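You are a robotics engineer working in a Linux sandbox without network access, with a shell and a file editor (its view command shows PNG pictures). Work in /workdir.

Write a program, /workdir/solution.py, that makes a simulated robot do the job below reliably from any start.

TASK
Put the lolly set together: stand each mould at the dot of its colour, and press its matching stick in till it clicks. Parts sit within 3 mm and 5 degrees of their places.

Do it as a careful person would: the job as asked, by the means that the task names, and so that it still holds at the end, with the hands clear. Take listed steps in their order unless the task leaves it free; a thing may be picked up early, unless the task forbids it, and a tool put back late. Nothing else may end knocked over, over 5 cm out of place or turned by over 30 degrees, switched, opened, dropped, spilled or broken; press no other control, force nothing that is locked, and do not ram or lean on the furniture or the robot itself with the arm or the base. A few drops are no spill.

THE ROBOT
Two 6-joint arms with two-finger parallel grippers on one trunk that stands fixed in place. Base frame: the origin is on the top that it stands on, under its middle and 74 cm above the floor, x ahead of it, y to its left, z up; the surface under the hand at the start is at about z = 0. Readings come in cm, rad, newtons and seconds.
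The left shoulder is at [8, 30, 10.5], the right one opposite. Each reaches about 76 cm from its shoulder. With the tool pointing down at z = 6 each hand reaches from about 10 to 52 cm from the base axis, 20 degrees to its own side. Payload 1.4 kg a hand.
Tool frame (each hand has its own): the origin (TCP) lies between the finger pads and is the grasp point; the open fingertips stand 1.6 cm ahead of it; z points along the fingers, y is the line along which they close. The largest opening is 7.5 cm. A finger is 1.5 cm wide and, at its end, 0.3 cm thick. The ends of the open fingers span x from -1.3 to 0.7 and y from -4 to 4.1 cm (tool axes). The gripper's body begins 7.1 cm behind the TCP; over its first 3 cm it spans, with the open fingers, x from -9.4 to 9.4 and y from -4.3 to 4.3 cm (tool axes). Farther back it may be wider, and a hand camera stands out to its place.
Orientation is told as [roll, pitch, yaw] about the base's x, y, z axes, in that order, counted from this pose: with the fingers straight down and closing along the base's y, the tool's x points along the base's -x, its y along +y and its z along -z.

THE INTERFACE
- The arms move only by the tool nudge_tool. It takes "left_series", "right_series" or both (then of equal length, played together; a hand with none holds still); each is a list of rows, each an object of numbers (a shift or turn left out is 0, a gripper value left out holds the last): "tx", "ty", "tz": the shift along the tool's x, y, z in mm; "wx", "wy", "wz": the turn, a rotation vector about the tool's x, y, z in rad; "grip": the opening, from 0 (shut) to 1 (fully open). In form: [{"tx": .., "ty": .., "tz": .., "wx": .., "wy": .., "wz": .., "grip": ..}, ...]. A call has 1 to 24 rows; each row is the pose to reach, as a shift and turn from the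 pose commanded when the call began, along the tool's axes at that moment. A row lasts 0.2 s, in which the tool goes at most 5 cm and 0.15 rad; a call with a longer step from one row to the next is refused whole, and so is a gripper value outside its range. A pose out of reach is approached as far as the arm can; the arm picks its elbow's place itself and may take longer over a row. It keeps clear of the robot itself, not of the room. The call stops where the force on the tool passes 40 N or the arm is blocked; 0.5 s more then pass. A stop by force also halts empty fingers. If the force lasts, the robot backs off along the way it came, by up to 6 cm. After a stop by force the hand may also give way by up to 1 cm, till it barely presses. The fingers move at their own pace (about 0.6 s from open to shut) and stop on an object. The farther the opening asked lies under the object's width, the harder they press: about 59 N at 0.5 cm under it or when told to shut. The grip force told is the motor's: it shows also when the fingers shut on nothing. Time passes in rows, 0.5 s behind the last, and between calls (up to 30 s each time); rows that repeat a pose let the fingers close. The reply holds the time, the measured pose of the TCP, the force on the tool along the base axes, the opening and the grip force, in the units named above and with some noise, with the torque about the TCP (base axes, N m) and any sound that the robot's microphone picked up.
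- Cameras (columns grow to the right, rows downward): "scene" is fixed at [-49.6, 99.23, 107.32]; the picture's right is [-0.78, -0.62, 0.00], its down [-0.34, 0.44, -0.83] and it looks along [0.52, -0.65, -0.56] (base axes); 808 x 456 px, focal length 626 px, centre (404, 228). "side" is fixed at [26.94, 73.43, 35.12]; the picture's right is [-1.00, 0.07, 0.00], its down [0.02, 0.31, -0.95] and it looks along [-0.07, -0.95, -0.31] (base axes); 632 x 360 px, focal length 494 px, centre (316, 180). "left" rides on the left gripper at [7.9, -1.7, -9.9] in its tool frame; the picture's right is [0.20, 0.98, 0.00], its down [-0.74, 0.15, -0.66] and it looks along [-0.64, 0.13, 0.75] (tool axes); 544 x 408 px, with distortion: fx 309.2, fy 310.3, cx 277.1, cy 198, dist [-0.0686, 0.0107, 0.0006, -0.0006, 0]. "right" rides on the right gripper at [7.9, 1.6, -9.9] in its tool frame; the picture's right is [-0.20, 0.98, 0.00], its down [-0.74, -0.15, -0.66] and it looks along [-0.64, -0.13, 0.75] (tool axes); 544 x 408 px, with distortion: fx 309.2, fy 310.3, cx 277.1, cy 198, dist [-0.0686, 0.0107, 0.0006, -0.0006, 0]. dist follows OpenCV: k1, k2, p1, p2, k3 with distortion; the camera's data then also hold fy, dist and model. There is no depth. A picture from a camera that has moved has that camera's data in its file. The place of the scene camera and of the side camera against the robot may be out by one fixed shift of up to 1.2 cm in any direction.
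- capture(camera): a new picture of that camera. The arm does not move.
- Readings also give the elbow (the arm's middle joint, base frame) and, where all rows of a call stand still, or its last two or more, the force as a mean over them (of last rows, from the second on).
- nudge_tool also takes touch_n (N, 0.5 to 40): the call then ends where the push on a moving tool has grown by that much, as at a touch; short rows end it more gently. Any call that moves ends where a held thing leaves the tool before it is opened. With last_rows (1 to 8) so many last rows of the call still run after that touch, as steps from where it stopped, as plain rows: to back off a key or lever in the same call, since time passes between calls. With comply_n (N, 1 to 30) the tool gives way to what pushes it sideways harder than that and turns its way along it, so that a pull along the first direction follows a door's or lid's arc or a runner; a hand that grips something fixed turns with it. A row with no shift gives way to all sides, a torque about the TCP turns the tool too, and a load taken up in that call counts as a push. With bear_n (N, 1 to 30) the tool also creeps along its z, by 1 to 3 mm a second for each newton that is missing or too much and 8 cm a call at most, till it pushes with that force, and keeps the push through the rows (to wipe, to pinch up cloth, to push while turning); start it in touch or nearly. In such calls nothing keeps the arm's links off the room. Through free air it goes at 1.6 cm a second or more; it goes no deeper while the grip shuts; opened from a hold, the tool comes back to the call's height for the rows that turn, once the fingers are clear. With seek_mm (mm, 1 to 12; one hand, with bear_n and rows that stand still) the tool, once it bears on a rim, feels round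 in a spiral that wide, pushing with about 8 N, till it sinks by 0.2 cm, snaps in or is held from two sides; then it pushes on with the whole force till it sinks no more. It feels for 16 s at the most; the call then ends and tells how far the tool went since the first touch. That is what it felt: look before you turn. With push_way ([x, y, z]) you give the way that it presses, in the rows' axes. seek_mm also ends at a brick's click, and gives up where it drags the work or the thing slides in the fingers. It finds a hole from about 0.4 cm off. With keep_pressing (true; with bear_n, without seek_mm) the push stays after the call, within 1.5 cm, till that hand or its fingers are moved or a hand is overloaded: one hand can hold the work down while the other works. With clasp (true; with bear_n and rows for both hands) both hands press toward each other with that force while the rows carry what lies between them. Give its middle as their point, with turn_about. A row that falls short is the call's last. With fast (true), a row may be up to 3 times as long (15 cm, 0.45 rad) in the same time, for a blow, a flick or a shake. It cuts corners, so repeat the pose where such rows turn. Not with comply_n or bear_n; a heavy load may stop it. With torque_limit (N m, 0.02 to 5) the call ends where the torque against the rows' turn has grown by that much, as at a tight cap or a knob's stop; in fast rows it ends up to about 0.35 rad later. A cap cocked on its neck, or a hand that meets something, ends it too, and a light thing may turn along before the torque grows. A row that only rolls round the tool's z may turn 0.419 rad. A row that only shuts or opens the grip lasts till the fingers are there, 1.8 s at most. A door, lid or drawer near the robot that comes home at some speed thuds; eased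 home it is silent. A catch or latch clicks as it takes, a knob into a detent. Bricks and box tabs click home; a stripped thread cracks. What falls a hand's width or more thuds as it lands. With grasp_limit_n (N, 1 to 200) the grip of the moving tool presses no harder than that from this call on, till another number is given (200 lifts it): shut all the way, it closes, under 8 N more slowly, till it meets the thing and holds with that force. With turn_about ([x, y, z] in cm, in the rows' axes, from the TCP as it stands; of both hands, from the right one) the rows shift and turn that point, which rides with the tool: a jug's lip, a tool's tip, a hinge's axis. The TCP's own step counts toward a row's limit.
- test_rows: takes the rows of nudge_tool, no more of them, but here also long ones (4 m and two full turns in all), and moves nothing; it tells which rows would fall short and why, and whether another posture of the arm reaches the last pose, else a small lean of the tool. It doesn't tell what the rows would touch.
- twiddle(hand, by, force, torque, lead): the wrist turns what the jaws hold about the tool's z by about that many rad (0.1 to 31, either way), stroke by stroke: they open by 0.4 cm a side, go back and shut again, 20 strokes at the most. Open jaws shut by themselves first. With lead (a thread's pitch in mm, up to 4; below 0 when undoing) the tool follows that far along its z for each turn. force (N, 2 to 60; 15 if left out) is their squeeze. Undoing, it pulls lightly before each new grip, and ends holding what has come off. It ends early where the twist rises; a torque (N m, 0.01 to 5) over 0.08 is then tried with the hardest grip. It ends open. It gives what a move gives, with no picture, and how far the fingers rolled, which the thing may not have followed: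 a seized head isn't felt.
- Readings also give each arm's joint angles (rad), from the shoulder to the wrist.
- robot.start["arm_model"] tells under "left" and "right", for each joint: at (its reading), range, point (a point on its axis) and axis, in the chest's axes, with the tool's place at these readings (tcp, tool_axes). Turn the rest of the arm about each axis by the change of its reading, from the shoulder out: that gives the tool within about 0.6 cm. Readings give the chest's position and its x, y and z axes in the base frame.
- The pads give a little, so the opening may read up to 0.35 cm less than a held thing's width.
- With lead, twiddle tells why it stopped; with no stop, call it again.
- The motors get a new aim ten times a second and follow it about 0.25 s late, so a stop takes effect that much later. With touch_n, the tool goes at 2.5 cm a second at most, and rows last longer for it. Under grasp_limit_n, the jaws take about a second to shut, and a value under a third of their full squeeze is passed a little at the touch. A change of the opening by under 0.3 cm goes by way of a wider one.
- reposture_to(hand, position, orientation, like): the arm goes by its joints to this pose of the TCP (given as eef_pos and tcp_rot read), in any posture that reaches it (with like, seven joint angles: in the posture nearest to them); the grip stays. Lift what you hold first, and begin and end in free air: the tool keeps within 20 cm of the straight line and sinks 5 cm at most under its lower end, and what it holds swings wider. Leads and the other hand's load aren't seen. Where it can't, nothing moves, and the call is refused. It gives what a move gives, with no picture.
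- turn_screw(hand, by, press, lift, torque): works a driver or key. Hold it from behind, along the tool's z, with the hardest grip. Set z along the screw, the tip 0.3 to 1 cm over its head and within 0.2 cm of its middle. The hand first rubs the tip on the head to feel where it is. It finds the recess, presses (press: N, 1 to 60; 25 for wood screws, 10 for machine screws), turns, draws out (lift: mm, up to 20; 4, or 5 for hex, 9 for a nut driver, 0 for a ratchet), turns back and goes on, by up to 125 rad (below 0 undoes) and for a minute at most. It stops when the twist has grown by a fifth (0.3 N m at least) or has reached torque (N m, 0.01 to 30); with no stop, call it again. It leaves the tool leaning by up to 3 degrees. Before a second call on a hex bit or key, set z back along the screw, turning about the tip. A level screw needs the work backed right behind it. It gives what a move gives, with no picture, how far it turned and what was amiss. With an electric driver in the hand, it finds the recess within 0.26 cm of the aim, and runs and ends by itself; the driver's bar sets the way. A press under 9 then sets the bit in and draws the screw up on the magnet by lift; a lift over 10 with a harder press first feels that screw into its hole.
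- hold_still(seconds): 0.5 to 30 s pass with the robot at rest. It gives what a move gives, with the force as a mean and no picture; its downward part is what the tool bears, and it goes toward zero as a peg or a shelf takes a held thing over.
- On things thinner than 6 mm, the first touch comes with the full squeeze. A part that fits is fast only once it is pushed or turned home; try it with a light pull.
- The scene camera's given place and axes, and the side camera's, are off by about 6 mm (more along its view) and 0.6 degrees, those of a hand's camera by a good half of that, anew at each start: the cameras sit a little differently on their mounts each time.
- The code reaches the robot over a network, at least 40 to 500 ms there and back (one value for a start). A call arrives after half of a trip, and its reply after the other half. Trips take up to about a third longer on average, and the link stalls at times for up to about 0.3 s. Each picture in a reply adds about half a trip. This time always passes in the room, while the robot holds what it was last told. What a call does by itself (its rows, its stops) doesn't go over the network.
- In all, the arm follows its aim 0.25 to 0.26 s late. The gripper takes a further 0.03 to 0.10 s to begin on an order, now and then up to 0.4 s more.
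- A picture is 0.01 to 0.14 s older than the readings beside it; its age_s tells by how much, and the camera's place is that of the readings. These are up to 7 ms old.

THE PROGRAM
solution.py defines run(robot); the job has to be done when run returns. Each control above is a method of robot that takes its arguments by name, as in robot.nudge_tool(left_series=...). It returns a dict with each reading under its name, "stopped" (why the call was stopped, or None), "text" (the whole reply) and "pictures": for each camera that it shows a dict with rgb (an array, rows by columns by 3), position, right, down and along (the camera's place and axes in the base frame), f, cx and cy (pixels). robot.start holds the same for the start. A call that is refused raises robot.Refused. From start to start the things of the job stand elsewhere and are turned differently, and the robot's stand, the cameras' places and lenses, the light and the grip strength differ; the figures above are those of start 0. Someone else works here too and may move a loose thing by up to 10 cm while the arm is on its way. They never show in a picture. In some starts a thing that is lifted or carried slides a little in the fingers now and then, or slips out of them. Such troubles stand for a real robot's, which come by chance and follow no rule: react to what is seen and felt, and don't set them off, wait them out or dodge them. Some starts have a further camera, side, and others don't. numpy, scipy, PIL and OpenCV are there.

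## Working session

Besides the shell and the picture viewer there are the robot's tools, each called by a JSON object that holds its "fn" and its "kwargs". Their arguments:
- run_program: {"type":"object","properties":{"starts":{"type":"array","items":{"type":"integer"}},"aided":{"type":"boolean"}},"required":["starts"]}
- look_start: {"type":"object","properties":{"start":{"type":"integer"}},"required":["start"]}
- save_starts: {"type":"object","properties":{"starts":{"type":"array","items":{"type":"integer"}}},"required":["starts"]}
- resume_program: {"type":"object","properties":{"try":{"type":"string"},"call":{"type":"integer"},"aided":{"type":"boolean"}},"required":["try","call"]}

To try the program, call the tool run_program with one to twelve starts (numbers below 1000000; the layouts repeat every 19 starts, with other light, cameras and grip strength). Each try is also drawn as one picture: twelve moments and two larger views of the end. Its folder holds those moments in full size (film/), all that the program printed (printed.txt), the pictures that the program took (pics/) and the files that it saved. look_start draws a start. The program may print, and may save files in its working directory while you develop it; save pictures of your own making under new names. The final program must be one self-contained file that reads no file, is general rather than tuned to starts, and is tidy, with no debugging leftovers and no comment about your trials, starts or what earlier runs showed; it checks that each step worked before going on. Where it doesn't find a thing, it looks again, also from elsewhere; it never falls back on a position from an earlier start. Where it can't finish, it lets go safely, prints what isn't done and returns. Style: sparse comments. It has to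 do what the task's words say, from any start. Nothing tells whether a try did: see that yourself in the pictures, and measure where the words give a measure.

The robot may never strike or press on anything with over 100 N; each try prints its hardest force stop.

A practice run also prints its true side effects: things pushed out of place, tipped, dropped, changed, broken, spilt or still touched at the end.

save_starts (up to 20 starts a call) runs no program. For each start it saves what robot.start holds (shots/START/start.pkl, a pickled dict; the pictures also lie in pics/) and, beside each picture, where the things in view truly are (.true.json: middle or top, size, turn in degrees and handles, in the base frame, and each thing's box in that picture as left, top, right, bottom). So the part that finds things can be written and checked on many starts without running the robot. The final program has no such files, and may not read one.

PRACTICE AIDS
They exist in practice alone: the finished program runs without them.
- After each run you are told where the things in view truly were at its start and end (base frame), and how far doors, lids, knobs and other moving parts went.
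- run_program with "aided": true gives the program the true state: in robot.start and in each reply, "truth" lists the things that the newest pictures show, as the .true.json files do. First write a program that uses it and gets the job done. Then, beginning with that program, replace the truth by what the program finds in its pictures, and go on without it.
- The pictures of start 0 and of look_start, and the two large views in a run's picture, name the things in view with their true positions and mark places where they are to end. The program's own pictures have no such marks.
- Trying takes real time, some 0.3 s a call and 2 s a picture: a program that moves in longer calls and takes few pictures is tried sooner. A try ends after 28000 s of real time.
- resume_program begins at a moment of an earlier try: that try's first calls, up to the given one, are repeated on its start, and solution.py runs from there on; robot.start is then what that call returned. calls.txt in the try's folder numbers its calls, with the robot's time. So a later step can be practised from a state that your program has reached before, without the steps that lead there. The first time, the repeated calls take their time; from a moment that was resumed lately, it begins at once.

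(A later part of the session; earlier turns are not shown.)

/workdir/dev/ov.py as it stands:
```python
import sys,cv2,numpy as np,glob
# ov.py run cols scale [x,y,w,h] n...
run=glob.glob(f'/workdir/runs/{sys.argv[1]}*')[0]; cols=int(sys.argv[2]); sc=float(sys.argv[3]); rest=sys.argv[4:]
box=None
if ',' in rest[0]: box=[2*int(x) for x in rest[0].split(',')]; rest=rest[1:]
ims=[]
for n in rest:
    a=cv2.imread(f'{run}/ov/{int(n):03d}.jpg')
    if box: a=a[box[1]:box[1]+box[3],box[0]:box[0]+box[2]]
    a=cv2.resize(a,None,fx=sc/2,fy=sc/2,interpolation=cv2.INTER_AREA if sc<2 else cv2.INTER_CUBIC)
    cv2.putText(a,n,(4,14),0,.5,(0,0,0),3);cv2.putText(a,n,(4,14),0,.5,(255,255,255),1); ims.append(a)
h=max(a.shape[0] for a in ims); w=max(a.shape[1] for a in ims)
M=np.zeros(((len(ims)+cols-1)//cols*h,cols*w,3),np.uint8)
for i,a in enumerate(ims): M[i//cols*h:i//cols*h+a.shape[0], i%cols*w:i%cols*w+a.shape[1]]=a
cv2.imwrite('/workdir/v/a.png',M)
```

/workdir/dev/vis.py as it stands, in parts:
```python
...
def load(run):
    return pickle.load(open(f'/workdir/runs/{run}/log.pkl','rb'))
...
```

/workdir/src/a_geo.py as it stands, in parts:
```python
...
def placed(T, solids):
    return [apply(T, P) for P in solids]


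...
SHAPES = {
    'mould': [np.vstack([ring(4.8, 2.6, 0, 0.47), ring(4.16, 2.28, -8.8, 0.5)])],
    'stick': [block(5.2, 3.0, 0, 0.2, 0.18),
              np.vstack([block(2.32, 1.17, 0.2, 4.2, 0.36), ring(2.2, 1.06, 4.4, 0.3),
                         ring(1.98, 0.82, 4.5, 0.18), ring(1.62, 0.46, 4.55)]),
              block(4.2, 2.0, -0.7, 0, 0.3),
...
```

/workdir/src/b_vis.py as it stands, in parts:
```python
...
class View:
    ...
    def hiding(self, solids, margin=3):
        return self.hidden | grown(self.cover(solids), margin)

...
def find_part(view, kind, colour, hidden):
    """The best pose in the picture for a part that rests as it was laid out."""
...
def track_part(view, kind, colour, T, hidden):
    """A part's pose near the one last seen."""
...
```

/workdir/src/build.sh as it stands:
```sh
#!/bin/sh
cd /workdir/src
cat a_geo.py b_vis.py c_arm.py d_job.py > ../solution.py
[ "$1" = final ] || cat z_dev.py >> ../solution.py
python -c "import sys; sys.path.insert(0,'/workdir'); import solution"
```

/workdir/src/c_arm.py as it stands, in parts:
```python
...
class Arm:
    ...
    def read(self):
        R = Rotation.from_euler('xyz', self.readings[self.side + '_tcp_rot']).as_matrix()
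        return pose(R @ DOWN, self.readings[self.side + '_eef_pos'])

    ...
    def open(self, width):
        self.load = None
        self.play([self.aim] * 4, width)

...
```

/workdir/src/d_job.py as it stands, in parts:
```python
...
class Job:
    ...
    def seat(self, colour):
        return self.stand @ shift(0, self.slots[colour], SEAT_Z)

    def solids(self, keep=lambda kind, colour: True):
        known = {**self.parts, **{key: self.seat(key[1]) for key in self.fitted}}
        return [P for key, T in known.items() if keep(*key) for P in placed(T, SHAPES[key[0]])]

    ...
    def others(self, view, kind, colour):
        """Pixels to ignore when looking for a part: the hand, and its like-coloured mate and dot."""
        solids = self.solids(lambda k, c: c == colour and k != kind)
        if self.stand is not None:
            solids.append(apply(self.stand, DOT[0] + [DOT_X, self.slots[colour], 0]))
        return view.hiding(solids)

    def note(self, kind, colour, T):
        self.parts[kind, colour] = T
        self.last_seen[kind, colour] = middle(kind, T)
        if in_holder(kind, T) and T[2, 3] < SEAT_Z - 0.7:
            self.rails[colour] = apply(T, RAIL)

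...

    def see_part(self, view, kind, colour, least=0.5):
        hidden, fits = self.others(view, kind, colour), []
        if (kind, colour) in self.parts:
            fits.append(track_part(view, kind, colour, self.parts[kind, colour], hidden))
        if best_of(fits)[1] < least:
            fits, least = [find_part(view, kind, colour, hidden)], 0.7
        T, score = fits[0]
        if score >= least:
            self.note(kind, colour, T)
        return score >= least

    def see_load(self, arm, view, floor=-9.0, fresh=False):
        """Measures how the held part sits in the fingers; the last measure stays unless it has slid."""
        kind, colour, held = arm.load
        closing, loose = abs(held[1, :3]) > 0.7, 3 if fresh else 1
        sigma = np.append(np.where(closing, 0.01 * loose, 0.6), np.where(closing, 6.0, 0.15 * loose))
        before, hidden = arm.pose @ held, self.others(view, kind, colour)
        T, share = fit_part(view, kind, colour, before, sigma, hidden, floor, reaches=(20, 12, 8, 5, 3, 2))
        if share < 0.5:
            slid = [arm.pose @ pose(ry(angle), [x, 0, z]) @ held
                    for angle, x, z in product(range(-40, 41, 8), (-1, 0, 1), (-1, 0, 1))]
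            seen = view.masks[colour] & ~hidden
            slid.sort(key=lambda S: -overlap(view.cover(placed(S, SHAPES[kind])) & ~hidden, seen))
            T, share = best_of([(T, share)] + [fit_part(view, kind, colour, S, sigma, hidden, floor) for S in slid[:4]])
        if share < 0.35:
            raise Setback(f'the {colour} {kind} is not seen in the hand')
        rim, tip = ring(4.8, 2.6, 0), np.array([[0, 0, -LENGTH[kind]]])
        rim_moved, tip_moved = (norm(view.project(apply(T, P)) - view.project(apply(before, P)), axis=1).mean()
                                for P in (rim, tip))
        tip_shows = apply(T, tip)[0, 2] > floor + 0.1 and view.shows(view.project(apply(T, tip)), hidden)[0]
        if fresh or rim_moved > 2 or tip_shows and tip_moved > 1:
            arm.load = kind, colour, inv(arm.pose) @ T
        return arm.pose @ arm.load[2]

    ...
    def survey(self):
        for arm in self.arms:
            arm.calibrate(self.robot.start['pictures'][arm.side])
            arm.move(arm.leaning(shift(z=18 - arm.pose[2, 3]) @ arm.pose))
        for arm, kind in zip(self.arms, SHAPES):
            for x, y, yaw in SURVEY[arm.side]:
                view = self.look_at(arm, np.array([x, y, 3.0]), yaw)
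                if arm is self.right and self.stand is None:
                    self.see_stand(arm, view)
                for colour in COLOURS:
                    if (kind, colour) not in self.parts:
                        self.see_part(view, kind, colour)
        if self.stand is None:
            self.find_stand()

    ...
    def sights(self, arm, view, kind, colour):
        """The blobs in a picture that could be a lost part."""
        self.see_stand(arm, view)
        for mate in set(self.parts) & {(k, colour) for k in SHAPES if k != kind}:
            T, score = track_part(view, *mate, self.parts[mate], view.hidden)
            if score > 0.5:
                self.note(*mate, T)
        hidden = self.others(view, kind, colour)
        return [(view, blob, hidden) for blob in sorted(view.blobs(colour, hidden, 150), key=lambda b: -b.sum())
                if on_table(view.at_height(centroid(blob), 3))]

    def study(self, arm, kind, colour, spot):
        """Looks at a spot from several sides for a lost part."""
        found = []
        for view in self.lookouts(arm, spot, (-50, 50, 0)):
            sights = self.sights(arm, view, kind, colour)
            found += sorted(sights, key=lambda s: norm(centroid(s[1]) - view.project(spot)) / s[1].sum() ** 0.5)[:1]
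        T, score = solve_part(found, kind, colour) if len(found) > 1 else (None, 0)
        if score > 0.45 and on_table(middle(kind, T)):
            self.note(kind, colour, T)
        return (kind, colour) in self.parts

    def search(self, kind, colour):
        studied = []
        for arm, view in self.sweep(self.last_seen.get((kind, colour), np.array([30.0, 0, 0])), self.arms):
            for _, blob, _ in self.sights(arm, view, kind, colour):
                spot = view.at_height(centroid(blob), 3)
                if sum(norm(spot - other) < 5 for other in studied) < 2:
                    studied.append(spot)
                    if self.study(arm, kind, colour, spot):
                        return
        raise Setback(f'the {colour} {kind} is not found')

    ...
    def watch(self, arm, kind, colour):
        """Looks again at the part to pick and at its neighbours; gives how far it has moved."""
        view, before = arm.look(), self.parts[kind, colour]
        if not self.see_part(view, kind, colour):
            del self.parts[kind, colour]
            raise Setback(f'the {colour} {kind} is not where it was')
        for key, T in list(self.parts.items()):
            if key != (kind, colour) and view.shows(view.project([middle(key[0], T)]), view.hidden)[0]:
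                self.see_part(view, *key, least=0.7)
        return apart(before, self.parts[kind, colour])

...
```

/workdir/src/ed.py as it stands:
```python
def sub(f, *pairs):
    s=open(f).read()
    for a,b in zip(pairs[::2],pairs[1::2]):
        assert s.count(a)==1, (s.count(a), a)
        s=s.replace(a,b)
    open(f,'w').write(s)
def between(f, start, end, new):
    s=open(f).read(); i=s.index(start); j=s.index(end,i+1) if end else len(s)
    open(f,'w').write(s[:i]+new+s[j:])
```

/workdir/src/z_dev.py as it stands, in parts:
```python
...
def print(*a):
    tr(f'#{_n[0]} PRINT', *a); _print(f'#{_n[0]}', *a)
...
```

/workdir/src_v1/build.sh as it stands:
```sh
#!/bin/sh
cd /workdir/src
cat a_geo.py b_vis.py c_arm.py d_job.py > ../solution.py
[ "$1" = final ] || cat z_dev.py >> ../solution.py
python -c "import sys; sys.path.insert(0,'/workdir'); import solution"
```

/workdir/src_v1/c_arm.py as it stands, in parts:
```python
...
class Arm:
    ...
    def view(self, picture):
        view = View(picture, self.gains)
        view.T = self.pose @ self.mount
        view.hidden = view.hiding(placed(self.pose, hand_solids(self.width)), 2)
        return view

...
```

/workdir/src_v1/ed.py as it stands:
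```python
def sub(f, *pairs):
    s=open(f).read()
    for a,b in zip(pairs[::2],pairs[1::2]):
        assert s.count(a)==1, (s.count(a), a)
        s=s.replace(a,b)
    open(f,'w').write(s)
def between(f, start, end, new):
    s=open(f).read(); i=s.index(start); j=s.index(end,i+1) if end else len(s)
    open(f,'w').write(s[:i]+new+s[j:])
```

```bash
cd /workdir/src && python - <<'E'
from ed import *
between('d_job.py', "    def see_part(", "    def see_load(", '''    def see_part(self, view, kind, colour, near=0.5, anew=0.7):
        """Updates a part's pose if it fits the picture well enough near its last place, or anew."""
        hidden, score = self.others(view, kind, colour), 0
        if (kind, colour) in self.parts:
            T, score = track_part(view, kind, colour, self.parts[kind, colour], hidden)
        if score < near:
            T, score = find_part(view, kind, colour, hidden)
            if score < anew:
                return False
        self.note(kind, colour, T)
        return True

''')
between('d_job.py', "        for mate in set(self.parts)", "        return [(view, blob", '''        hidden, mate = self.others(view, kind, colour), 'stick' if kind == 'mould' else 'mould'
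        if (mate, colour) in self.known():
            T, score = track_part(view, mate, colour, self.known()[mate, colour], view.hidden)
            if score > 0.35:
                hidden = hidden | view.hiding(placed(T, SHAPES[mate]))
''')
sub('d_job.py', "self.see_part(view, *key, least=0.7)", "self.see_part(view, *key, near=0.7)",
"                        self.see_part(view, kind, colour)\n        if self.stand is None:", "                        self.last_seen[kind, colour] = np.array([x, y, 0.0])\n                        self.see_part(view, kind, colour, anew=0.55)\n        if self.stand is None:",
"self.last_seen.get((kind, colour), np.array([30.0, 0, 0]))", "self.last_seen[kind, colour]",
"if score > 0.45 and on_table", "if score > 0.55 and on_table",
"""    def solids(self, keep=lambda kind, colour: True):
        known = {**self.parts, **{key: self.seat(key[1]) for key in self.fitted}}
        return [P for key, T in known.items()""", """    def known(self):
        return {**self.parts, **{key: self.seat(key[1]) for key in self.fitted}}

    def solids(self, keep):
        return [P for key, T in self.known().items()""")
E
./build.sh; cd ..; for s in 6 12 13; do sed -n '1,/== fit/p' runs/012_start$s/trace.txt | grep find | awk '{printf "%s %s %s %s; ", $1,$3,$4,$5}'; echo; done
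```

```text
#4 red mould 0.95; #4 yellow mould 0.97; #4 green mould 0.93; #4 blue mould 0.85; #10 red stick 0.22; #10 yellow stick 0.23; #10 green stick 0.22; #10 blue stick: none; #12 red stick 0.97; #12 yellow stick 0.49; #12 green stick 0.96; #12 blue stick 0.95; #14 yellow stick 0.67; 
#4 red mould 0.97; #4 yellow mould 0.97; #4 green mould 0.93; #4 blue mould 0.89; #10 red stick 0.25; #10 yellow stick 0.22; #10 green stick 0.00; #10 blue stick 0.00; #12 red stick 0.96; #12 yellow stick: none; #12 green stick 0.96; #12 blue stick 0.96; #14 yellow stick 0.00; 
#4 red mould 0.98; #4 yellow mould 0.97; #4 green mould 0.90; #4 blue mould 0.93; #10 red stick 0.20; #10 yellow stick 0.90; #10 green stick 0.16; #10 blue stick 0.00; #12 red stick 0.98; #12 green stick 0.97; #12 blue stick 0.95; 
```

{"fn": "run_program", "kwargs": {"starts": [14,15,16,17,18,20,21,22,23,24], "aided": true}}

```text
start 14: the program ran to its end; ended at 805 s after 528 calls; force stops 0; side effects: none; picture: runs/013_start14/film.png
truly, at the start (base frame, cm): lolly stand middle [38.5, -19.4, 3.2], turned -79.0 degrees; red lolly mould middle [40.0, 8.8, 2.0], turned -91.0 degrees; yellow lolly mould middle [30.1, 21.4, 2.0], turned -91.0 degrees; green lolly mould middle [30.0, 9.0, 2.0], turned -91.0 degrees; blue lolly mould middle [40.1, 21.2, 2.0], turned -91.0 degrees; red lolly stick middle [35.5, -48.8, 7.0], turned -84.0 degrees; yellow lolly stick middle [47.9, -47.5, 7.0], turned -84.0 degrees; green lolly stick middle [29.4, -49.4, 7.0], turned -84.0 degrees; blue lolly stick middle [41.7, -48.1, 7.0], turned -84.0 degrees; mould board middle [35.1, 15.1, 0.4], turned -91.0 degrees; stick board middle [38.6, -48.5, 3.4], turned -84.0 degrees; wooden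 tray middle [40.0, 62.2, 1.3], turned -90.0 degrees; folded green t-shirt middle [11.6, 60.8, 3.0], turned -89.0 degrees
truly, at the end (base frame, cm): lolly stand middle [38.5, -19.4, 3.2], turned -79.0 degrees; red lolly mould middle [37.0, -11.7, 5.3], turned -79.0 degrees; yellow lolly mould middle [38.1, -16.8, 5.3], turned -79.0 degrees; green lolly mould middle [39.1, -21.9, 5.3], turned -79.0 degrees; blue lolly mould middle [40.0, -27.0, 5.3], turned -79.0 degrees; red lolly stick middle [37.1, -11.7, 9.2], turned -79.0 degrees; yellow lolly stick middle [38.1, -16.8, 9.2], turned -79.0 degrees; green lolly stick middle [39.1, -21.9, 9.2], turned -79.0 degrees; blue lolly stick middle [40.1, -27.0, 9.2], turned -80.0 degrees; stick board middle [38.6, -48.4, 3.4], turned -84.0 degrees; mould board middle [35.1, 15.1, 0.4], turned -91.0 degrees; folded green t-shirt middle [11.6, 60.8, 3.0], turned -89.0 degrees; wooden tray middle [40.0, 62.2, 1.3], turned -90.0 degrees; lolly set leaflet middle [59.5, -12.5, 13.3], turned -93.0 degrees
#91 Trying again: the yellow mould is not seen for the handover
#100 Trying again: the yellow mould is not seen for the handover
#130 Trying again: the yellow mould is not seen for the handover
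#139 Trying again: the yellow mould is not seen for the handover
#379 Trying again: the yellow stick is not home
#411 Trying again: the yellow stick is not home
#528 The lolly set is together.
#528 calls 528 cpu 51

start 15: the program ran to its end; ended at 539 s after 399 calls; force stops 0; side effects: none; picture: runs/013_start15/film.png
truly, at the start (base frame, cm): lolly stand middle [38.9, -17.9, 3.2], turned -112.0 degrees; red lolly mould middle [42.3, 9.0, 2.0], turned -86.0 degrees; yellow lolly mould middle [31.5, 20.7, 2.0], turned -86.0 degrees; green lolly mould middle [32.4, 8.4, 2.0], turned -86.0 degrees; blue lolly mould middle [41.5, 21.4, 2.0], turned -86.0 degrees; red lolly stick middle [34.0, -44.5, 7.0], turned -106.0 degrees; yellow lolly stick middle [45.9, -48.0, 7.0], turned -106.0 degrees; green lolly stick middle [28.1, -42.8, 7.0], turned -106.0 degrees; blue lolly stick middle [40.0, -46.3, 7.0], turned -106.0 degrees; mould board middle [36.9, 14.9, 0.4], turned -86.0 degrees; stick board middle [37.0, -45.4, 3.4], turned -106.0 degrees; wooden tray middle [40.0, 62.2, 1.3], turned -90.0 degrees; folded green t-shirt middle [11.6, 60.8, 3.0], turned -89.0 degrees; folded green t-shirt middle [12.1, 61.3, 1.0], turned -91.0 degrees
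truly, at the end (base frame, cm): lolly stand middle [38.9, -17.8, 3.2], turned -112.0 degrees; red lolly mould middle [41.8, -10.5, 5.3], turned -112.0 degrees; yellow lolly mould middle [40.0, -15.4, 5.3], turned -112.0 degrees; green lolly mould middle [37.9, -20.2, 5.3], turned -112.0 degrees; blue lolly mould middle [36.0, -25.0, 5.3], turned -112.0 degrees; red lolly stick middle [41.8, -10.5, 9.2], turned -112.0 degrees; yellow lolly stick middle [40.0, -15.4, 9.2], turned -112.0 degrees; green lolly stick middle [38.0, -20.2, 9.2], turned -112.0 degrees; blue lolly stick middle [36.1, -25.0, 9.2], turned -112.0 degrees; stick board middle [37.0, -45.4, 3.4], turned -106.0 degrees; mould board middle [36.9, 14.9, 0.4], turned -86.0 degrees; folded green t-shirt middle [11.6, 60.8, 3.0], turned -89.0 degrees; folded green t-shirt middle [12.1, 61.3, 1.0], turned -91.0 degrees; wooden tray middle [40.0, 62.2, 1.3], turned -90.0 degrees
#399 The lolly set is together.
#399 calls 399 cpu 43

start 16: the program ran to its end; ended at 570 s after 407 calls; force stops 0; side effects: none; picture: runs/013_start16/film.png
truly, at the start (base frame, cm): lolly stand middle [33.4, -16.2, 3.2], turned -76.0 degrees; red lolly mould middle [43.6, 9.2, 2.0], turned -91.0 degrees; yellow lolly mould middle [33.9, 21.8, 2.0], turned -91.0 degrees; green lolly mould middle [33.7, 9.4, 2.0], turned -91.0 degrees; blue lolly mould middle [43.9, 21.6, 2.0], turned -91.0 degrees; red lolly stick middle [33.4, -42.6, 7.0], turned -99.0 degrees; yellow lolly stick middle [45.6, -44.6, 7.0], turned -99.0 degrees; green lolly stick middle [27.3, -41.6, 7.0], turned -99.0 degrees; blue lolly stick middle [39.5, -43.6, 7.0], turned -99.0 degrees; mould board middle [38.8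, 15.5, 0.4], turned -91.0 degrees; stick board middle [36.5, -43.1, 3.4], turned -99.0 degrees; wooden tray middle [40.0, 62.2, 1.3], turned -90.0 degrees; folded green t-shirt middle [11.6, 60.8, 3.0], turned -89.0 degrees; folded green t-shirt middle [12.1, 61.3, 1.0], turned -91.0 degrees
truly, at the end (base frame, cm): lolly stand middle [33.4, -16.2, 3.2], turned -76.0 degrees; red lolly mould middle [31.5, -8.6, 5.3], turned -76.0 degrees; yellow lolly mould middle [32.8, -13.6, 5.3], turned -76.0 degrees; green lolly mould middle [34.1, -18.8, 5.3], turned -76.0 degrees; blue lolly mould middle [35.4, -23.7, 5.3], turned -75.0 degrees; red lolly stick middle [31.5, -8.6, 9.2], turned -76.0 degrees; yellow lolly stick middle [32.8, -13.6, 9.2], turned -76.0 degrees; green lolly stick middle [34.1, -18.8, 9.2], turned -76.0 degrees; blue lolly stick middle [35.4, -23.8, 9.2], turned -76.0 degrees; stick board middle [36.5, -43.1, 3.4], turned -99.0 degrees; mould board middle [38.8, 15.5, 0.4], turned -91.0 degrees; folded green t-shirt middle [11.6, 60.8, 3.0], turned -89.0 degrees; folded green t-shirt middle [12.1, 61.3, 1.0], turned -91.0 degrees; wooden tray middle [40.0, 62.2, 1.3], turned -90.0 degrees; lolly set leaflet middle [63.0, -17.7, 13.3], turned -89.0 degrees
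#407 The lolly set is together.
#407 calls 407 cpu 43

start 17: the program ran to its end; ended at 489 s after 414 calls; force stops 0; side effects: none; picture: runs/013_start17/film.png
truly, at the start (base frame, cm): lolly stand middle [32.0, -12.9, 3.2], turned -81.0 degrees; red lolly mould middle [41.7, 9.1, 2.0], turned -92.0 degrees; yellow lolly mould middle [32.1, 21.7, 2.0], turned -92.0 degrees; green lolly mould middle [31.7, 9.3, 2.0], turned -92.0 degrees; blue lolly mould middle [42.1, 21.5, 2.0], turned -92.0 degrees; red lolly stick middle [33.7, -41.7, 7.0], turned -101.0 degrees; yellow lolly stick middle [45.9, -44.0, 7.0], turned -101.0 degrees; green lolly stick middle [27.6, -40.6, 7.0], turned -101.0 degrees; blue lolly stick middle [39.8, -42.8, 7.0], turned -101.0 degrees; mould board middle [36.9, 15.4, 0.4], turned -92.0 degrees; stick board middle [36.7, -42.3, 3.4], turned -101.0 degrees; wooden tray middle [40.0, 62.2, 1.3], turned -90.0 degrees; folded green t-shirt middle [11.6, 60.8, 3.0], turned -89.0 degrees; folded green t-shirt middle [12.1, 61.3, 1.0], turned -91.0 degrees; lolly set leaflet middle [61.8, -9.5, 13.3], turned -89.0 degrees
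truly, at the end (base frame, cm): lolly stand middle [32.0, -12.9, 3.2], turned -81.0 degrees; red lolly mould middle [30.8, -5.1, 5.3], turned -81.0 degrees; yellow lolly mould middle [31.6, -10.3, 5.3], turned -81.0 degrees; green lolly mould middle [32.4, -15.4, 5.3], turned -81.0 degrees; blue lolly mould middle [33.2, -20.5, 5.3], turned -81.0 degrees; red lolly stick middle [30.8, -5.1, 9.2], turned -81.0 degrees; yellow lolly stick middle [31.6, -10.3, 9.2], turned -82.0 degrees; green lolly stick middle [32.4, -15.4, 9.2], turned -81.0 degrees; blue lolly stick middle [33.3, -20.5, 9.2], turned -81.0 degrees; stick board middle [36.7, -42.3, 3.4], turned -101.0 degrees; mould board middle [36.9, 15.4, 0.4], turned -92.0 degrees; folded green t-shirt middle [11.6, 60.8, 3.0], turned -89.0 degrees; folded green t-shirt middle [12.1, 61.3, 1.0], turned -91.0 degrees; wooden tray middle [40.0, 62.2, 1.3], turned -90.0 degrees
#414 The lolly set is together.
#414 calls 414 cpu 43

start 18: the program ran to its end; ended at 564 s after 457 calls; force stops 0; side effects: none; picture: runs/013_start18/film.png
truly, at the start (base frame, cm): lolly stand middle [38.6, -19.2, 3.2], turned -65.0 degrees; red lolly mould middle [41.1, 8.9, 2.0], turned -93.0 degrees; yellow lolly mould middle [31.7, 21.7, 2.0], turned -93.0 degrees; green lolly mould middle [31.1, 9.3, 2.0], turned -93.0 degrees; blue lolly mould middle [41.7, 21.3, 2.0], turned -93.0 degrees; red lolly stick middle [34.2, -46.5, 7.0], turned -66.0 degrees; yellow lolly stick middle [45.5, -41.5, 7.0], turned -66.0 degrees; green lolly stick middle [28.5, -49.0, 7.0], turned -66.0 degrees; blue lolly stick middle [39.9, -44.0, 7.0], turned -66.0 degrees; mould board middle [36.4, 15.3, 0.4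], turned -93.0 degrees; stick board middle [37.0, -45.2, 3.4], turned -66.0 degrees; wooden tray middle [40.0, 62.2, 1.3], turned -90.0 degrees; folded green t-shirt middle [11.6, 60.8, 3.0], turned -89.0 degrees; folded green t-shirt middle [12.1, 61.3, 1.0], turned -91.0 degrees
truly, at the end (base frame, cm): lolly stand middle [38.6, -19.2, 3.2], turned -65.0 degrees; red lolly mould middle [35.3, -12.1, 5.3], turned -65.0 degrees; yellow lolly mould middle [37.6, -16.9, 5.3], turned -65.0 degrees; green lolly mould middle [39.8, -21.6, 5.3], turned -65.0 degrees; blue lolly mould middle [42.0, -26.3, 5.3], turned -65.0 degrees; red lolly stick middle [35.3, -12.1, 9.2], turned -65.0 degrees; yellow lolly stick middle [37.7, -16.9, 9.2], turned -66.0 degrees; green lolly stick middle [39.8, -21.6, 9.2], turned -65.0 degrees; blue lolly stick middle [42.0, -26.3, 9.2], turned -65.0 degrees; stick board middle [37.0, -45.3, 3.4], turned -66.0 degrees; mould board middle [36.4, 15.3, 0.4], turned -93.0 degrees; folded green t-shirt middle [11.6, 60.8, 3.0], turned -89.0 degrees; folded green t-shirt middle [12.1, 61.3, 1.0], turned -91.0 degrees; wooden tray middle [40.0, 62.2, 1.3], turned -90.0 degrees; lolly set leaflet middle [60.5, -11.2, 13.3], turned -90.0 degrees
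#457 The lolly set is together.
#457 calls 457 cpu 48

start 20: the program ran to its end; ended at 567 s after 398 calls; force stops 0; side effects: none; picture: runs/013_start20/film.png
truly, at the start (base frame, cm): lolly stand middle [33.9, -14.7, 3.2], turned -97.0 degrees; red lolly mould middle [42.0, 9.3, 2.0], turned -90.0 degrees; yellow lolly mould middle [32.0, 21.7, 2.0], turned -90.0 degrees; green lolly mould middle [32.0, 9.3, 2.0], turned -90.0 degrees; blue lolly mould middle [42.0, 21.7, 2.0], turned -90.0 degrees; red lolly stick middle [34.2, -44.0, 7.0], turned -92.0 degrees; yellow lolly stick middle [46.6, -44.5, 7.0], turned -92.0 degrees; green lolly stick middle [28.0, -43.7, 7.0], turned -92.0 degrees; blue lolly stick middle [40.4, -44.2, 7.0], turned -92.0 degrees; mould board middle [37.0, 15.5, 0.4], turned -90.0 degrees; stick board middle [37.3, -44.1, 3.4], turned -92.0 degrees; wooden tray middle [40.0, 62.2, 1.3], turned -90.0 degrees; folded green t-shirt middle [11.6, 60.8, 3.0], turned -89.0 degrees; folded green t-shirt middle [12.1, 61.3, 1.0], turned -91.0 degrees
truly, at the end (base frame, cm): lolly stand middle [33.9, -14.7, 3.2], turned -97.0 degrees; red lolly mould middle [34.8, -6.9, 5.3], turned -97.0 degrees; yellow lolly mould middle [34.3, -12.0, 5.3], turned -97.0 degrees; green lolly mould middle [33.5, -17.2, 5.3], turned -97.0 degrees; blue lolly mould middle [33.0, -22.4, 5.3], turned -97.0 degrees; red lolly stick middle [34.9, -6.9, 9.2], turned -97.0 degrees; yellow lolly stick middle [34.3, -12.0, 9.2], turned -97.0 degrees; green lolly stick middle [33.5, -17.2, 9.2], turned -97.0 degrees; blue lolly stick middle [33.0, -22.4, 9.2], turned -97.0 degrees; stick board middle [37.3, -44.1, 3.4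], turned -92.0 degrees; mould board middle [37.0, 15.5, 0.4], turned -90.0 degrees; folded green t-shirt middle [11.6, 60.8, 3.0], turned -89.0 degrees; folded green t-shirt middle [12.1, 61.3, 1.0], turned -91.0 degrees; wooden tray middle [40.0, 62.2, 1.3], turned -90.0 degrees
#398 The lolly set is together.
#398 calls 398 cpu 42

start 21: the program ran to its end; ended at 483 s after 431 calls; force stops 0; side effects: none; picture: runs/013_start21/film.png
truly, at the start (base frame, cm): lolly stand middle [39.0, -16.9, 3.2], turned -85.0 degrees; red lolly mould middle [38.8, 9.6, 2.0], turned -83.0 degrees; yellow lolly mould middle [27.3, 20.8, 2.0], turned -83.0 degrees; green lolly mould middle [28.8, 8.4, 2.0], turned -83.0 degrees; blue lolly mould middle [37.3, 22.0, 2.0], turned -83.0 degrees; red lolly stick middle [34.5, -45.0, 7.0], turned -97.0 degrees; yellow lolly stick middle [46.8, -46.5, 7.0], turned -97.0 degrees; green lolly stick middle [28.4, -44.2, 7.0], turned -97.0 degrees; blue lolly stick middle [40.7, -45.7, 7.0], turned -97.0 degrees; mould board middle [33.1, 15.2, 0.4], turned -83.0 degrees; stick board middle [37.6, -45.3, 3.4], turned -97.0 degrees; wooden tray middle [40.0, 62.2, 1.3], turned -90.0 degrees; folded green t-shirt middle [11.6, 60.8, 3.0], turned -89.0 degrees
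truly, at the end (base frame, cm): lolly stand middle [39.0, -16.9, 3.2], turned -85.0 degrees; red lolly mould middle [38.3, -9.0, 5.3], turned -85.0 degrees; yellow lolly mould middle [38.8, -14.3, 5.3], turned -85.0 degrees; green lolly mould middle [39.1, -19.4, 5.3], turned -85.0 degrees; blue lolly mould middle [39.6, -24.6, 5.3], turned -85.0 degrees; red lolly stick middle [38.4, -9.1, 9.2], turned -85.0 degrees; yellow lolly stick middle [38.9, -14.2, 9.2], turned -86.0 degrees; green lolly stick middle [39.2, -19.4, 9.2], turned -85.0 degrees; blue lolly stick middle [39.6, -24.6, 9.2], turned -86.0 degrees; stick board middle [37.6, -45.3, 3.4], turned -97.0 degrees; mould board middle [33.1, 15.2, 0.4], turned -83.0 degrees; folded green t-shirt middle [11.6, 60.8, 3.0], turned -89.0 degrees; wooden tray middle [40.0, 62.2, 1.3], turned -90.0 degrees; lolly set leaflet middle [59.4, -12.7, 13.3], turned -95.0 degrees
#431 The lolly set is together.
#431 calls 431 cpu 46

start 22: the program ran to its end; ended at 603 s after 404 calls; force stops 0; side effects: none; picture: runs/013_start22/film.png
truly, at the start (base frame, cm): lolly stand middle [37.3, -14.8, 3.2], turned -110.0 degrees; red lolly mould middle [41.1, 9.6, 2.0], turned -84.0 degrees; yellow lolly mould middle [29.9, 20.9, 2.0], turned -84.0 degrees; green lolly mould middle [31.1, 8.6, 2.0], turned -84.0 degrees; blue lolly mould middle [39.8, 21.9, 2.0], turned -84.0 degrees; red lolly stick middle [33.2, -47.0, 7.0], turned -90.0 degrees; yellow lolly stick middle [45.6, -47.1, 7.0], turned -90.0 degrees; green lolly stick middle [27.0, -47.0, 7.0], turned -90.0 degrees; blue lolly stick middle [39.4, -47.0, 7.0], turned -90.0 degrees; mould board middle [35.5, 15.2, 0.4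], turned -84.0 degrees; stick board middle [36.3, -47.0, 3.4], turned -90.0 degrees; wooden tray middle [40.0, 62.2, 1.3], turned -90.0 degrees; folded green t-shirt middle [11.6, 60.8, 3.0], turned -89.0 degrees; folded green t-shirt middle [12.1, 61.3, 1.0], turned -91.0 degrees
truly, at the end (base frame, cm): lolly stand middle [37.3, -14.8, 3.2], turned -110.0 degrees; red lolly mould middle [40.1, -7.5, 5.3], turned -110.0 degrees; yellow lolly mould middle [38.2, -12.3, 5.3], turned -110.0 degrees; green lolly mould middle [36.4, -17.2, 5.3], turned -110.0 degrees; blue lolly mould middle [34.7, -22.1, 5.3], turned -110.0 degrees; red lolly stick middle [40.0, -7.5, 9.2], turned -110.0 degrees; yellow lolly stick middle [38.3, -12.3, 9.2], turned -111.0 degrees; green lolly stick middle [36.3, -17.2, 9.2], turned -110.0 degrees; blue lolly stick middle [34.7, -22.1, 9.2], turned -110.0 degrees; stick board middle [36.3, -47.0, 3.4], turned -90.0 degrees; mould board middle [35.5, 15.2, 0.4], turned -84.0 degrees; folded green t-shirt middle [11.6, 60.8, 3.0], turned -89.0 degrees; folded green t-shirt middle [12.1, 61.3, 1.0], turned -91.0 degrees; wooden tray middle [40.0, 62.2, 1.3], turned -90.0 degrees; lolly set leaflet middle [61.9, -17.2, 13.3], turned -87.0 degrees
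#404 The lolly set is together.
#404 calls 404 cpu 43

start 23: the program ran to its end; ended at 494 s after 416 calls; force stops 0; side effects: none; picture: runs/013_start23/film.png
truly, at the start (base frame, cm): lolly stand middle [34.3, -13.0, 3.2], turned -72.0 degrees; red lolly mould middle [37.2, 8.4, 2.0], turned -96.0 degrees; yellow lolly mould middle [28.6, 21.8, 2.0], turned -96.0 degrees; green lolly mould middle [27.2, 9.5, 2.0], turned -96.0 degrees; blue lolly mould middle [38.5, 20.8, 2.0], turned -96.0 degrees; red lolly stick middle [33.7, -47.4, 7.0], turned -81.0 degrees; yellow lolly stick middle [46.0, -45.6, 7.0], turned -81.0 degrees; green lolly stick middle [27.6, -48.4, 7.0], turned -81.0 degrees; blue lolly stick middle [39.9, -46.5, 7.0], turned -81.0 degrees; mould board middle [32.9, 15.1, 0.4], turned -96.0 degrees; stick board middle [36.8, -47.0, 3.4], turned -81.0 degrees; wooden tray middle [40.0, 62.2, 1.3], turned -90.0 degrees; folded green t-shirt middle [11.6, 60.8, 3.0], turned -89.0 degrees; folded green t-shirt middle [12.1, 61.3, 1.0], turned -91.0 degrees
truly, at the end (base frame, cm): lolly stand middle [34.3, -13.0, 3.2], turned -72.0 degrees; red lolly mould middle [31.9, -5.5, 5.3], turned -72.0 degrees; yellow lolly mould middle [33.5, -10.5, 5.3], turned -72.0 degrees; green lolly mould middle [35.1, -15.4, 5.3], turned -72.0 degrees; blue lolly mould middle [36.7, -20.4, 5.3], turned -72.0 degrees; red lolly stick middle [32.0, -5.5, 9.2], turned -72.0 degrees; yellow lolly stick middle [33.5, -10.5, 9.2], turned -72.0 degrees; green lolly stick middle [35.2, -15.4, 9.1], turned -72.0 degrees; blue lolly stick middle [36.8, -20.4, 9.1], turned -72.0 degrees; stick board middle [36.8, -47.0, 3.4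], turned -81.0 degrees; mould board middle [32.9, 15.1, 0.4], turned -96.0 degrees; folded green t-shirt middle [11.6, 60.8, 3.0], turned -89.0 degrees; folded green t-shirt middle [12.1, 61.3, 1.0], turned -91.0 degrees; wooden tray middle [40.0, 62.2, 1.3], turned -90.0 degrees; lolly set leaflet middle [59.2, -13.7, 13.3], turned -86.0 degrees
#416 The lolly set is together.
#416 calls 416 cpu 45

start 24: the program ran to its end; ended at 515 s after 434 calls; force stops 0; side effects: none; picture: runs/013_start24/film.png
truly, at the start (base frame, cm): lolly stand middle [37.7, -18.8, 3.2], turned -79.0 degrees; red lolly mould middle [40.0, 9.0, 2.0], turned -93.0 degrees; yellow lolly mould middle [30.6, 21.9, 2.0], turned -93.0 degrees; green lolly mould middle [30.0, 9.5, 2.0], turned -93.0 degrees; blue lolly mould middle [40.6, 21.4, 2.0], turned -93.0 degrees; red lolly stick middle [34.8, -48.1, 7.0], turned -85.0 degrees; yellow lolly stick middle [47.2, -47.0, 7.0], turned -85.0 degrees; green lolly stick middle [28.6, -48.7, 7.0], turned -85.0 degrees; blue lolly stick middle [41.0, -47.5, 7.0], turned -85.0 degrees; mould board middle [35.3, 15.5, 0.4], turned -93.0 degrees; stick board middle [37.9, -47.8, 3.4], turned -85.0 degrees; wooden tray middle [40.0, 62.2, 1.3], turned -90.0 degrees
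truly, at the end (base frame, cm): lolly stand middle [37.7, -18.8, 3.2], turned -79.0 degrees; red lolly mould middle [36.2, -11.1, 5.3], turned -80.0 degrees; yellow lolly mould middle [37.2, -16.2, 5.3], turned -79.0 degrees; green lolly mould middle [38.2, -21.3, 5.3], turned -79.0 degrees; blue lolly mould middle [39.2, -26.4, 5.3], turned -79.0 degrees; red lolly stick middle [36.2, -11.1, 9.2], turned -79.0 degrees; yellow lolly stick middle [37.3, -16.2, 9.2], turned -80.0 degrees; green lolly stick middle [38.2, -21.3, 9.2], turned -79.0 degrees; blue lolly stick middle [39.2, -26.4, 9.2], turned -79.0 degrees; stick board middle [37.9, -47.8, 3.4], turned -85.0 degrees; mould board middle [35.3, 15.5, 0.4], turned -93.0 degrees; wooden tray middle [40.0, 62.2, 1.3], turned -90.0 degrees; lolly set leaflet middle [60.7, -13.0, 13.3], turned -85.0 degrees
#434 The lolly set is together.
#434 calls 434 cpu 45
```

```bash
cd /workdir && cat > dev/stats.py <<'E'
import sys,glob,re,numpy as np
for r in sorted(glob.glob(f'/workdir/runs/{sys.argv[1]}*')):
    try: L=open(r+'/trace.txt').read().split('\n')
    except OSError: continue
    cur='';load=[];stand=[];seat=[];F=[];find=[];hand=[];started=False
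    for l in L:
        m=re.search(r"== fit \['(\w+)', '(\w+)'",l)
        if m: cur=m[2][0]+m[1][0]; started=True
        n=l.split()[0] if l.split() else ''
        if m:=re.search(r' load ([\d.]+)',l): load.append((float(m[1]),cur+n))
        if m:=re.search(r' handfit ([\d.]+)',l): hand.append((float(m[1]),cur+n))
        if m:=re.search(r' stand (?:NOT SEEN )?\[([^\]]*)\]',l): stand.append((max(map(float,m[1].split(','))) if m[1] else 0,cur+n))
        if m:=re.search(r'SEATED \w+ \w+ ([\d.]+) \[([^\]]*)\]',l): seat.append((float(m[1]),round(float(np.linalg.norm(list(map(float,m[2].split())))),2),cur+n))
        if m:=re.search(r' F \[([^\]]*)\]',l): F.append((round(float(np.linalg.norm(list(map(float,m[1].split()))))),cur+n))
        if (m:=re.search(r' find (\w)\w+ (\w)\w+ ([\d.]+)',l)) and m[1]+m[2]==cur: find.append((float(m[3]),cur+n))
    f=lambda x:' '.join(str(v) for t in x for v in t)
    print(r.split('_')[-1],'| load',f(sorted(load)[:1]),'| stand',f(sorted(stand)[:2]),'| find',f(sorted(find)[:2]),'| hand',f(sorted(hand)[:1]),'| seat',f(sorted(seat)[:1]),'/',f(sorted(seat,key=lambda s:-s[1])[:1]),'| F',f(sorted(F)[-1:]))
E
python dev/stats.py 013; grep SEATED runs/013_start14/trace.txt | cut -c1-100 | tail -6; python dev/ov.py 013_start14 4 1 100,0,340,300 86 91 100 130 379 411 $(grep SEATED runs/013_start14/trace.txt | tail -3 | head -2 | awk '{print substr($1,2)}') 2>&1 | tail -1; ls runs/013_start14/ov | sed -n 20,36p | tr '\n' ' '
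```

```text
start14 | load 0.73 rm#57 | stand 0.63 bs#493 0.65 gs#465 | find 0.0 ys#341 0.66 rs#311 | hand  | seat 0.71 0.21 gs#476 / 0.74 0.38 ys#379 | F 22 ys#434
start15 | load 0.83 rm#54 | stand 0.74 bm#243 0.75 bs#377 | find 0.7 gm#139 0.75 ys#297 | hand  | seat 0.81 0.02 bs#398 / 0.81 0.24 ys#325 | F 11 rs#277
start16 | load 0.83 rm#57 | stand 0.65 gs#362 0.67 bs#385 | find 0.69 rs#257 0.72 ys#299 | hand  | seat 0.8 0.08 bs#406 / 0.82 0.17 ys#327 | F 10 rs#281
start17 | load 0.83 ys#323 | stand 0.67 gs#361 0.69 ys#319 | find 0.67 rs#261 0.76 ys#300 | hand  | seat 0.81 0.05 gs#366 / 0.96 0.14 bm#254 | F 11 rs#286
start18 | load 0.69 bm#250 | stand 0.61 gs#395 0.63 gs#393 | find 0.02 ys#314 0.6 ys#326 | hand  | seat 0.72 0.22 ys#358 / 0.72 0.22 ys#358 | F 17 gs#402
start20 | load 0.75 ys#289 | stand 0.66 ys#305 0.66 ys#307 | find 0.69 rs#246 0.69 ys#284 | hand  | seat 0.78 0.22 ys#312 / 0.78 0.22 ys#312 | F 8 ys#306
start21 | load 0.69 gs#353 | stand 0.65 gs#369 0.66 bs#405 | find 0.63 rs#266 0.66 ys#306 | hand  | seat 0.79 0.02 gs#380 / 0.84 0.21 ys#336 | F 12 ys#330
start22 | load 0.73 gm#166 | stand 0.67 gm#174 0.71 gm#176 | find 0.69 ys#291 0.75 rs#246 | hand  | seat 0.8 0.05 bs#403 / 0.82 0.13 ys#319 | F 11 bs#397
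start23 | load 0.77 ym#132 | stand 0.69 gs#365 0.7 ys#321 | find 0.62 rs#268 0.64 gs#346 | hand  | seat 0.67 0.08 gs#376 / 0.86 0.19 ys#336 | F 13 rs#292
start24 | load 0.8 gm#175 | stand 0.67 bm#277 0.67 rs#307 | find 0.64 ys#326 0.68 rs#286 | hand  | seat 0.74 0.04 gs#394 / 0.8 0.23 ys#358 | F 8 ys#352
  #339 SEATED True stick 0.79 [0.03 0.07 0.14] [-0.33 -0.47 -0.31]
  #379 SEATED False stick 0.74 [0.02 0.02 0.38] [ 0.51 -2.44 -0.52]
  #411 SEATED True stick 0.81 [ 0.02 -0.06  0.33] [ 0.34 -0.37  0.1 ]
  #440 SEATED True stick 0.81 [0.03 0.02 0.33] [ 0.08 -0.49 -0.12]
  #476 SEATED True stick 0.71 [0.02 0.02 0.21] [ 0.17  0.19 -0.15]
  #526 SEATED True stick 0.81 [0.03 0.05 0.08] [-0.36 -0.89 -0.13]
061.jpg 063.jpg 065.jpg 067.jpg 069.jpg 073.jpg 075.jpg 078.jpg 081.jpg 086.jpg 089.jpg 091.jpg 098.jpg 100.jpg 114.jpg 117.jpg 121.jpg 
```

View /workdir/v/a.png

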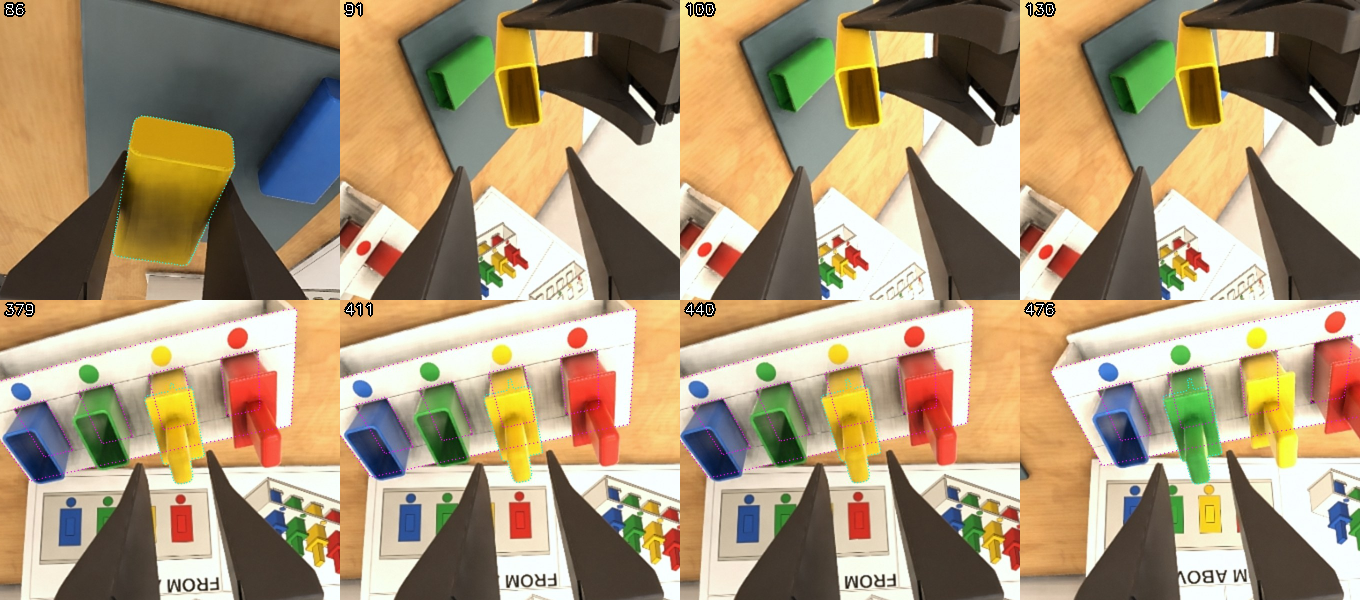

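```bash
cd /workdir && sed -n "/#339 SEATED/,/#411 SEATED/p" runs/013_start14/trace.txt | grep -v ' load \| stand \[\|PLAN' | cut -c1-150 | grep -v 'find [^y]' | tail -48
```

```text
  #371 r n=3 at [ 38.3  -16.63  12.9 ] off [ 0.21 -0.04  1.36] [ 0.37 -2.1   0.04] F [0.9 0.4 7.8] w 1.1 
  #372 MEASURE [0.66 0.03 0.53] [ 0.08  5.87 -0.03] tip [ 0.07  0.04 -5.19]
  #373 TEXT None ['heard: snap']
  #373 r n=3 at [ 37.57 -16.7   12.59] off [0.42 0.03 1.95] [ 1.08 -2.45  0.13] F [ 1.1 -0.3 10.2] w 1.1 
  #374 MEASURE [-0.2   0.03  0.26] [ 0.36 -6.47 -0.5 ] tip [ 0.45  0.06 -5.46]
  #375 r n=2 at [ 37.58 -16.74  12.71] off [ 0.01 -0.04  0.12] [ 0.01 -0.06 -0.11] F [-0.8  0.2  1. ] w 1.1 
#375 t=601.5 == let_go ['right']
  #376 r n=4 at [ 37.63 -16.75  12.7 ] off [ 0.06 -0.05  0.11] [ 0.13 -0.16 -0.02] F [1.6 1.2 1. ] w 3.0 
  #377 r n=5 at [ 37.51 -16.78  17.11] off [-0.12 -0.03 -0.09] [ 0.03 -0.23 -0.  ] F [-2.9 -0.7 -1.8] w 3.0 
  #378 r n=7 at [ 35.68 -17.27  17.93] off [-0.12 -0.03 -0.07] [-0.02 -0.51 -0.28] F [-2.4  0.5 -2. ] w 3.0 
  #379 SEATED False stick 0.74 [0.02 0.02 0.38] [ 0.51 -2.44 -0.52]
#379 PRINT Trying again: the yellow stick is not home
#379 t=607.5 == regroup []
  #380 r n=4 at [ 35.29 -17.5   21.39] off [-0.04 -0.02 -0.52] [-0.64  1.14 -0.15] F [-0.4 -0.2 -2.2] w 3.0 
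  #381 r n=4 at [ 35.34 -17.49  21.44] off [ 0.01 -0.01 -0.47] [-0.5   0.92 -0.24] F [-0.2 -0.4 -0.8] w 7.51 
  #382 l n=4 at [23.82 32.01 21.82] off [ 0.1   0.04 -0.21] [-0.22  0.74 -0.07] F [-0.3  1.  -1.6] w 7.48 
  #383 l n=4 at [23.83 32.01 21.82] off [ 0.11  0.04 -0.21] [-0.22  0.74 -0.07] F [ 0.   1.5 -0.8] w 7.48 
#383 t=615.0 == grasp ['stick', 'yellow']
  #384 r n=5 at [ 37.68 -16.76  19.54] off [ 0.18  0.04 -0.2 ] [0.02 0.54 0.26] F [2.  0.1 1.5] w 3.81 
  #385 find yellow stick 0.88 mid [ 38.07 -16.57  10.51] zaxis [-0.06 -0.03  1.  ] xhead 6.9 ([38.1, -16.8, 9.3], -80.0)
  #386 r n=4 at [ 37.78 -16.71  16.41] off [-0.17 -0.01  0.31] [-0.01 -0.61  0.1 ] F [0.2 0.4 1.8] w 3.81 
  #387 r n=2 at [ 37.9  -16.7   15.79] off [-0.22 -0.01 -0.  ] [-0.41 -0.21  0.12] F [-1.3 -0.6  0.1] w 3.81 
  #388 r n=2 at [ 37.92 -16.69  15.89] off [-0.25 -0.   -0.21] [-0.33  0.34  0.02] F [-0.3  0.7 -0.5] w 3.81 
  #389 r n=2 at [ 37.93 -16.7   15.91] off [-0.27 -0.   -0.4 ] [-0.45  0.76 -0.05] F [-1.4 -0.3 -1.8] w 3.81 
  #390 find yellow stick 0.86 mid [ 38.04 -16.67  10.57] zaxis [-0.04 -0.02  1.  ] xhead 7.1 ([38.1, -16.8, 9.3], -80.0)
  #391 r n=4 at [ 37.96 -16.64  12.86] off [0.   0.07 0.19] [ 0.03 -0.46  0.06] F [0.3 0.6 0.7] w 3.81 
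  #392 r n=2 at [ 37.95 -16.69  12.81] off [-0.    0.1   0.33] [ 0.2  -0.72 -0.06] F [ 0.  -0.4  0.7] w 3.81 
  #393 find yellow stick 0.80 mid [ 38.17 -16.72  10.48] zaxis [-0.05 -0.02  1.  ] xhead 6.9 ([38.1, -16.8, 9.3], -80.0)
  #394 r n=5 at [ 37.96 -16.74  12.79] off [0.01 0.05 0.31] [ 0.25 -0.72 -0.15] F [ 0.1 -0.7 -0.3] w 1.09 
#394 t=628.9 == press_stick []
  #395 r n=2 at [ 38.04 -16.7   12.83] off [0.37 0.27 0.16] [ 0.63 -1.58 -0.31] F [-1.6 -0.8 -1.3] w 1.09 
  #396 MEASURE [0.22 0.02 0.15] [-0.35 -2.18 -0.21] tip [ 0.44 -0.01 -5.59]
  #397 r n=2 at [ 38.18 -16.77  12.81] off [0.6  0.26 0.59] [ 0.67 -3.08 -0.35] F [-3.3 -0.3 -0.2] w 1.09 
  #398 MEASURE [ 0.31 -0.02  0.15] [-0.15 -1.44  0.1 ] tip [ 0.46 -0.03 -5.6 ]
  #399 r n=2 at [ 38.2  -16.83  12.78] off [0.86 0.22 1.51] [ 1.13 -4.3  -0.31] F [-0.8 -0.2  5.8] w 1.09 
  #400 MEASURE [ 0.32 -0.08  0.14] [ 0.22 -1.32 -0.03] tip [ 0.45 -0.05 -5.61]
  #401 r n=3 at [ 38.04 -16.76  12.53] off [0.95 0.23 2.69] [ 1.43 -5.19 -0.19] F [-0.4 -0.6 12.1] w 1.09 
  #402 MEASURE [ 0.17 -0.08 -0.04] [ 0.32 -0.97 -0.01] tip [ 0.27 -0.05 -5.79]
  #403 r n=3 at [ 37.91 -16.72  12.42] off [0.96 0.19 3.9 ] [ 2.23 -6.21 -0.14] F [-0.2 -0.1 19.1] w 1.09 
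  #404 MEASURE [ 0.12 -0.07 -0.05] [ 0.5  -1.69 -0.24] tip [ 0.29 -0.02 -5.79]
  #405 r n=2 at [ 37.91 -16.68  12.41] off [0.99 0.14 4.49] [ 2.55 -6.53 -0.08] F [-0.3 -1.  22.3] w 1.09 
  #406 MEASURE [ 0.13 -0.01 -0.05] [ 0.08 -2.27 -0.  ] tip [ 0.36 -0.   -5.8 ]
  #407 r n=3 at [ 37.89 -16.68  12.69] off [-0.02  0.    0.28] [ 0.16 -0.38  0.03] F [-0.9 -1.8  1.5] w 1.09 
#407 t=642.6 == let_go ['right']
  #408 r n=4 at [ 37.89 -16.68  12.7 ] off [-0.02  0.    0.29] [ 0.16 -0.38  0.03] F [-0.3 -0.8 -0.1] w 3.01 
  #409 r n=5 at [ 37.81 -16.71  17.19] off [-0.08 -0.03 -0.01] [0.11 0.01 0.03] F [-0.9 -0.9 -0.7] w 3.01 
  #410 r n=5 at [ 35.51 -17.24  18.2 ] off [-0.19  0.01  0.2 ] [-0.21 -0.4   0.  ] F [-2.5 -0.6 -1.1] w 3.01 
  #411 SEATED True stick 0.81 [ 0.02 -0.06  0.33] [ 0.34 -0.37  0.1 ]
```

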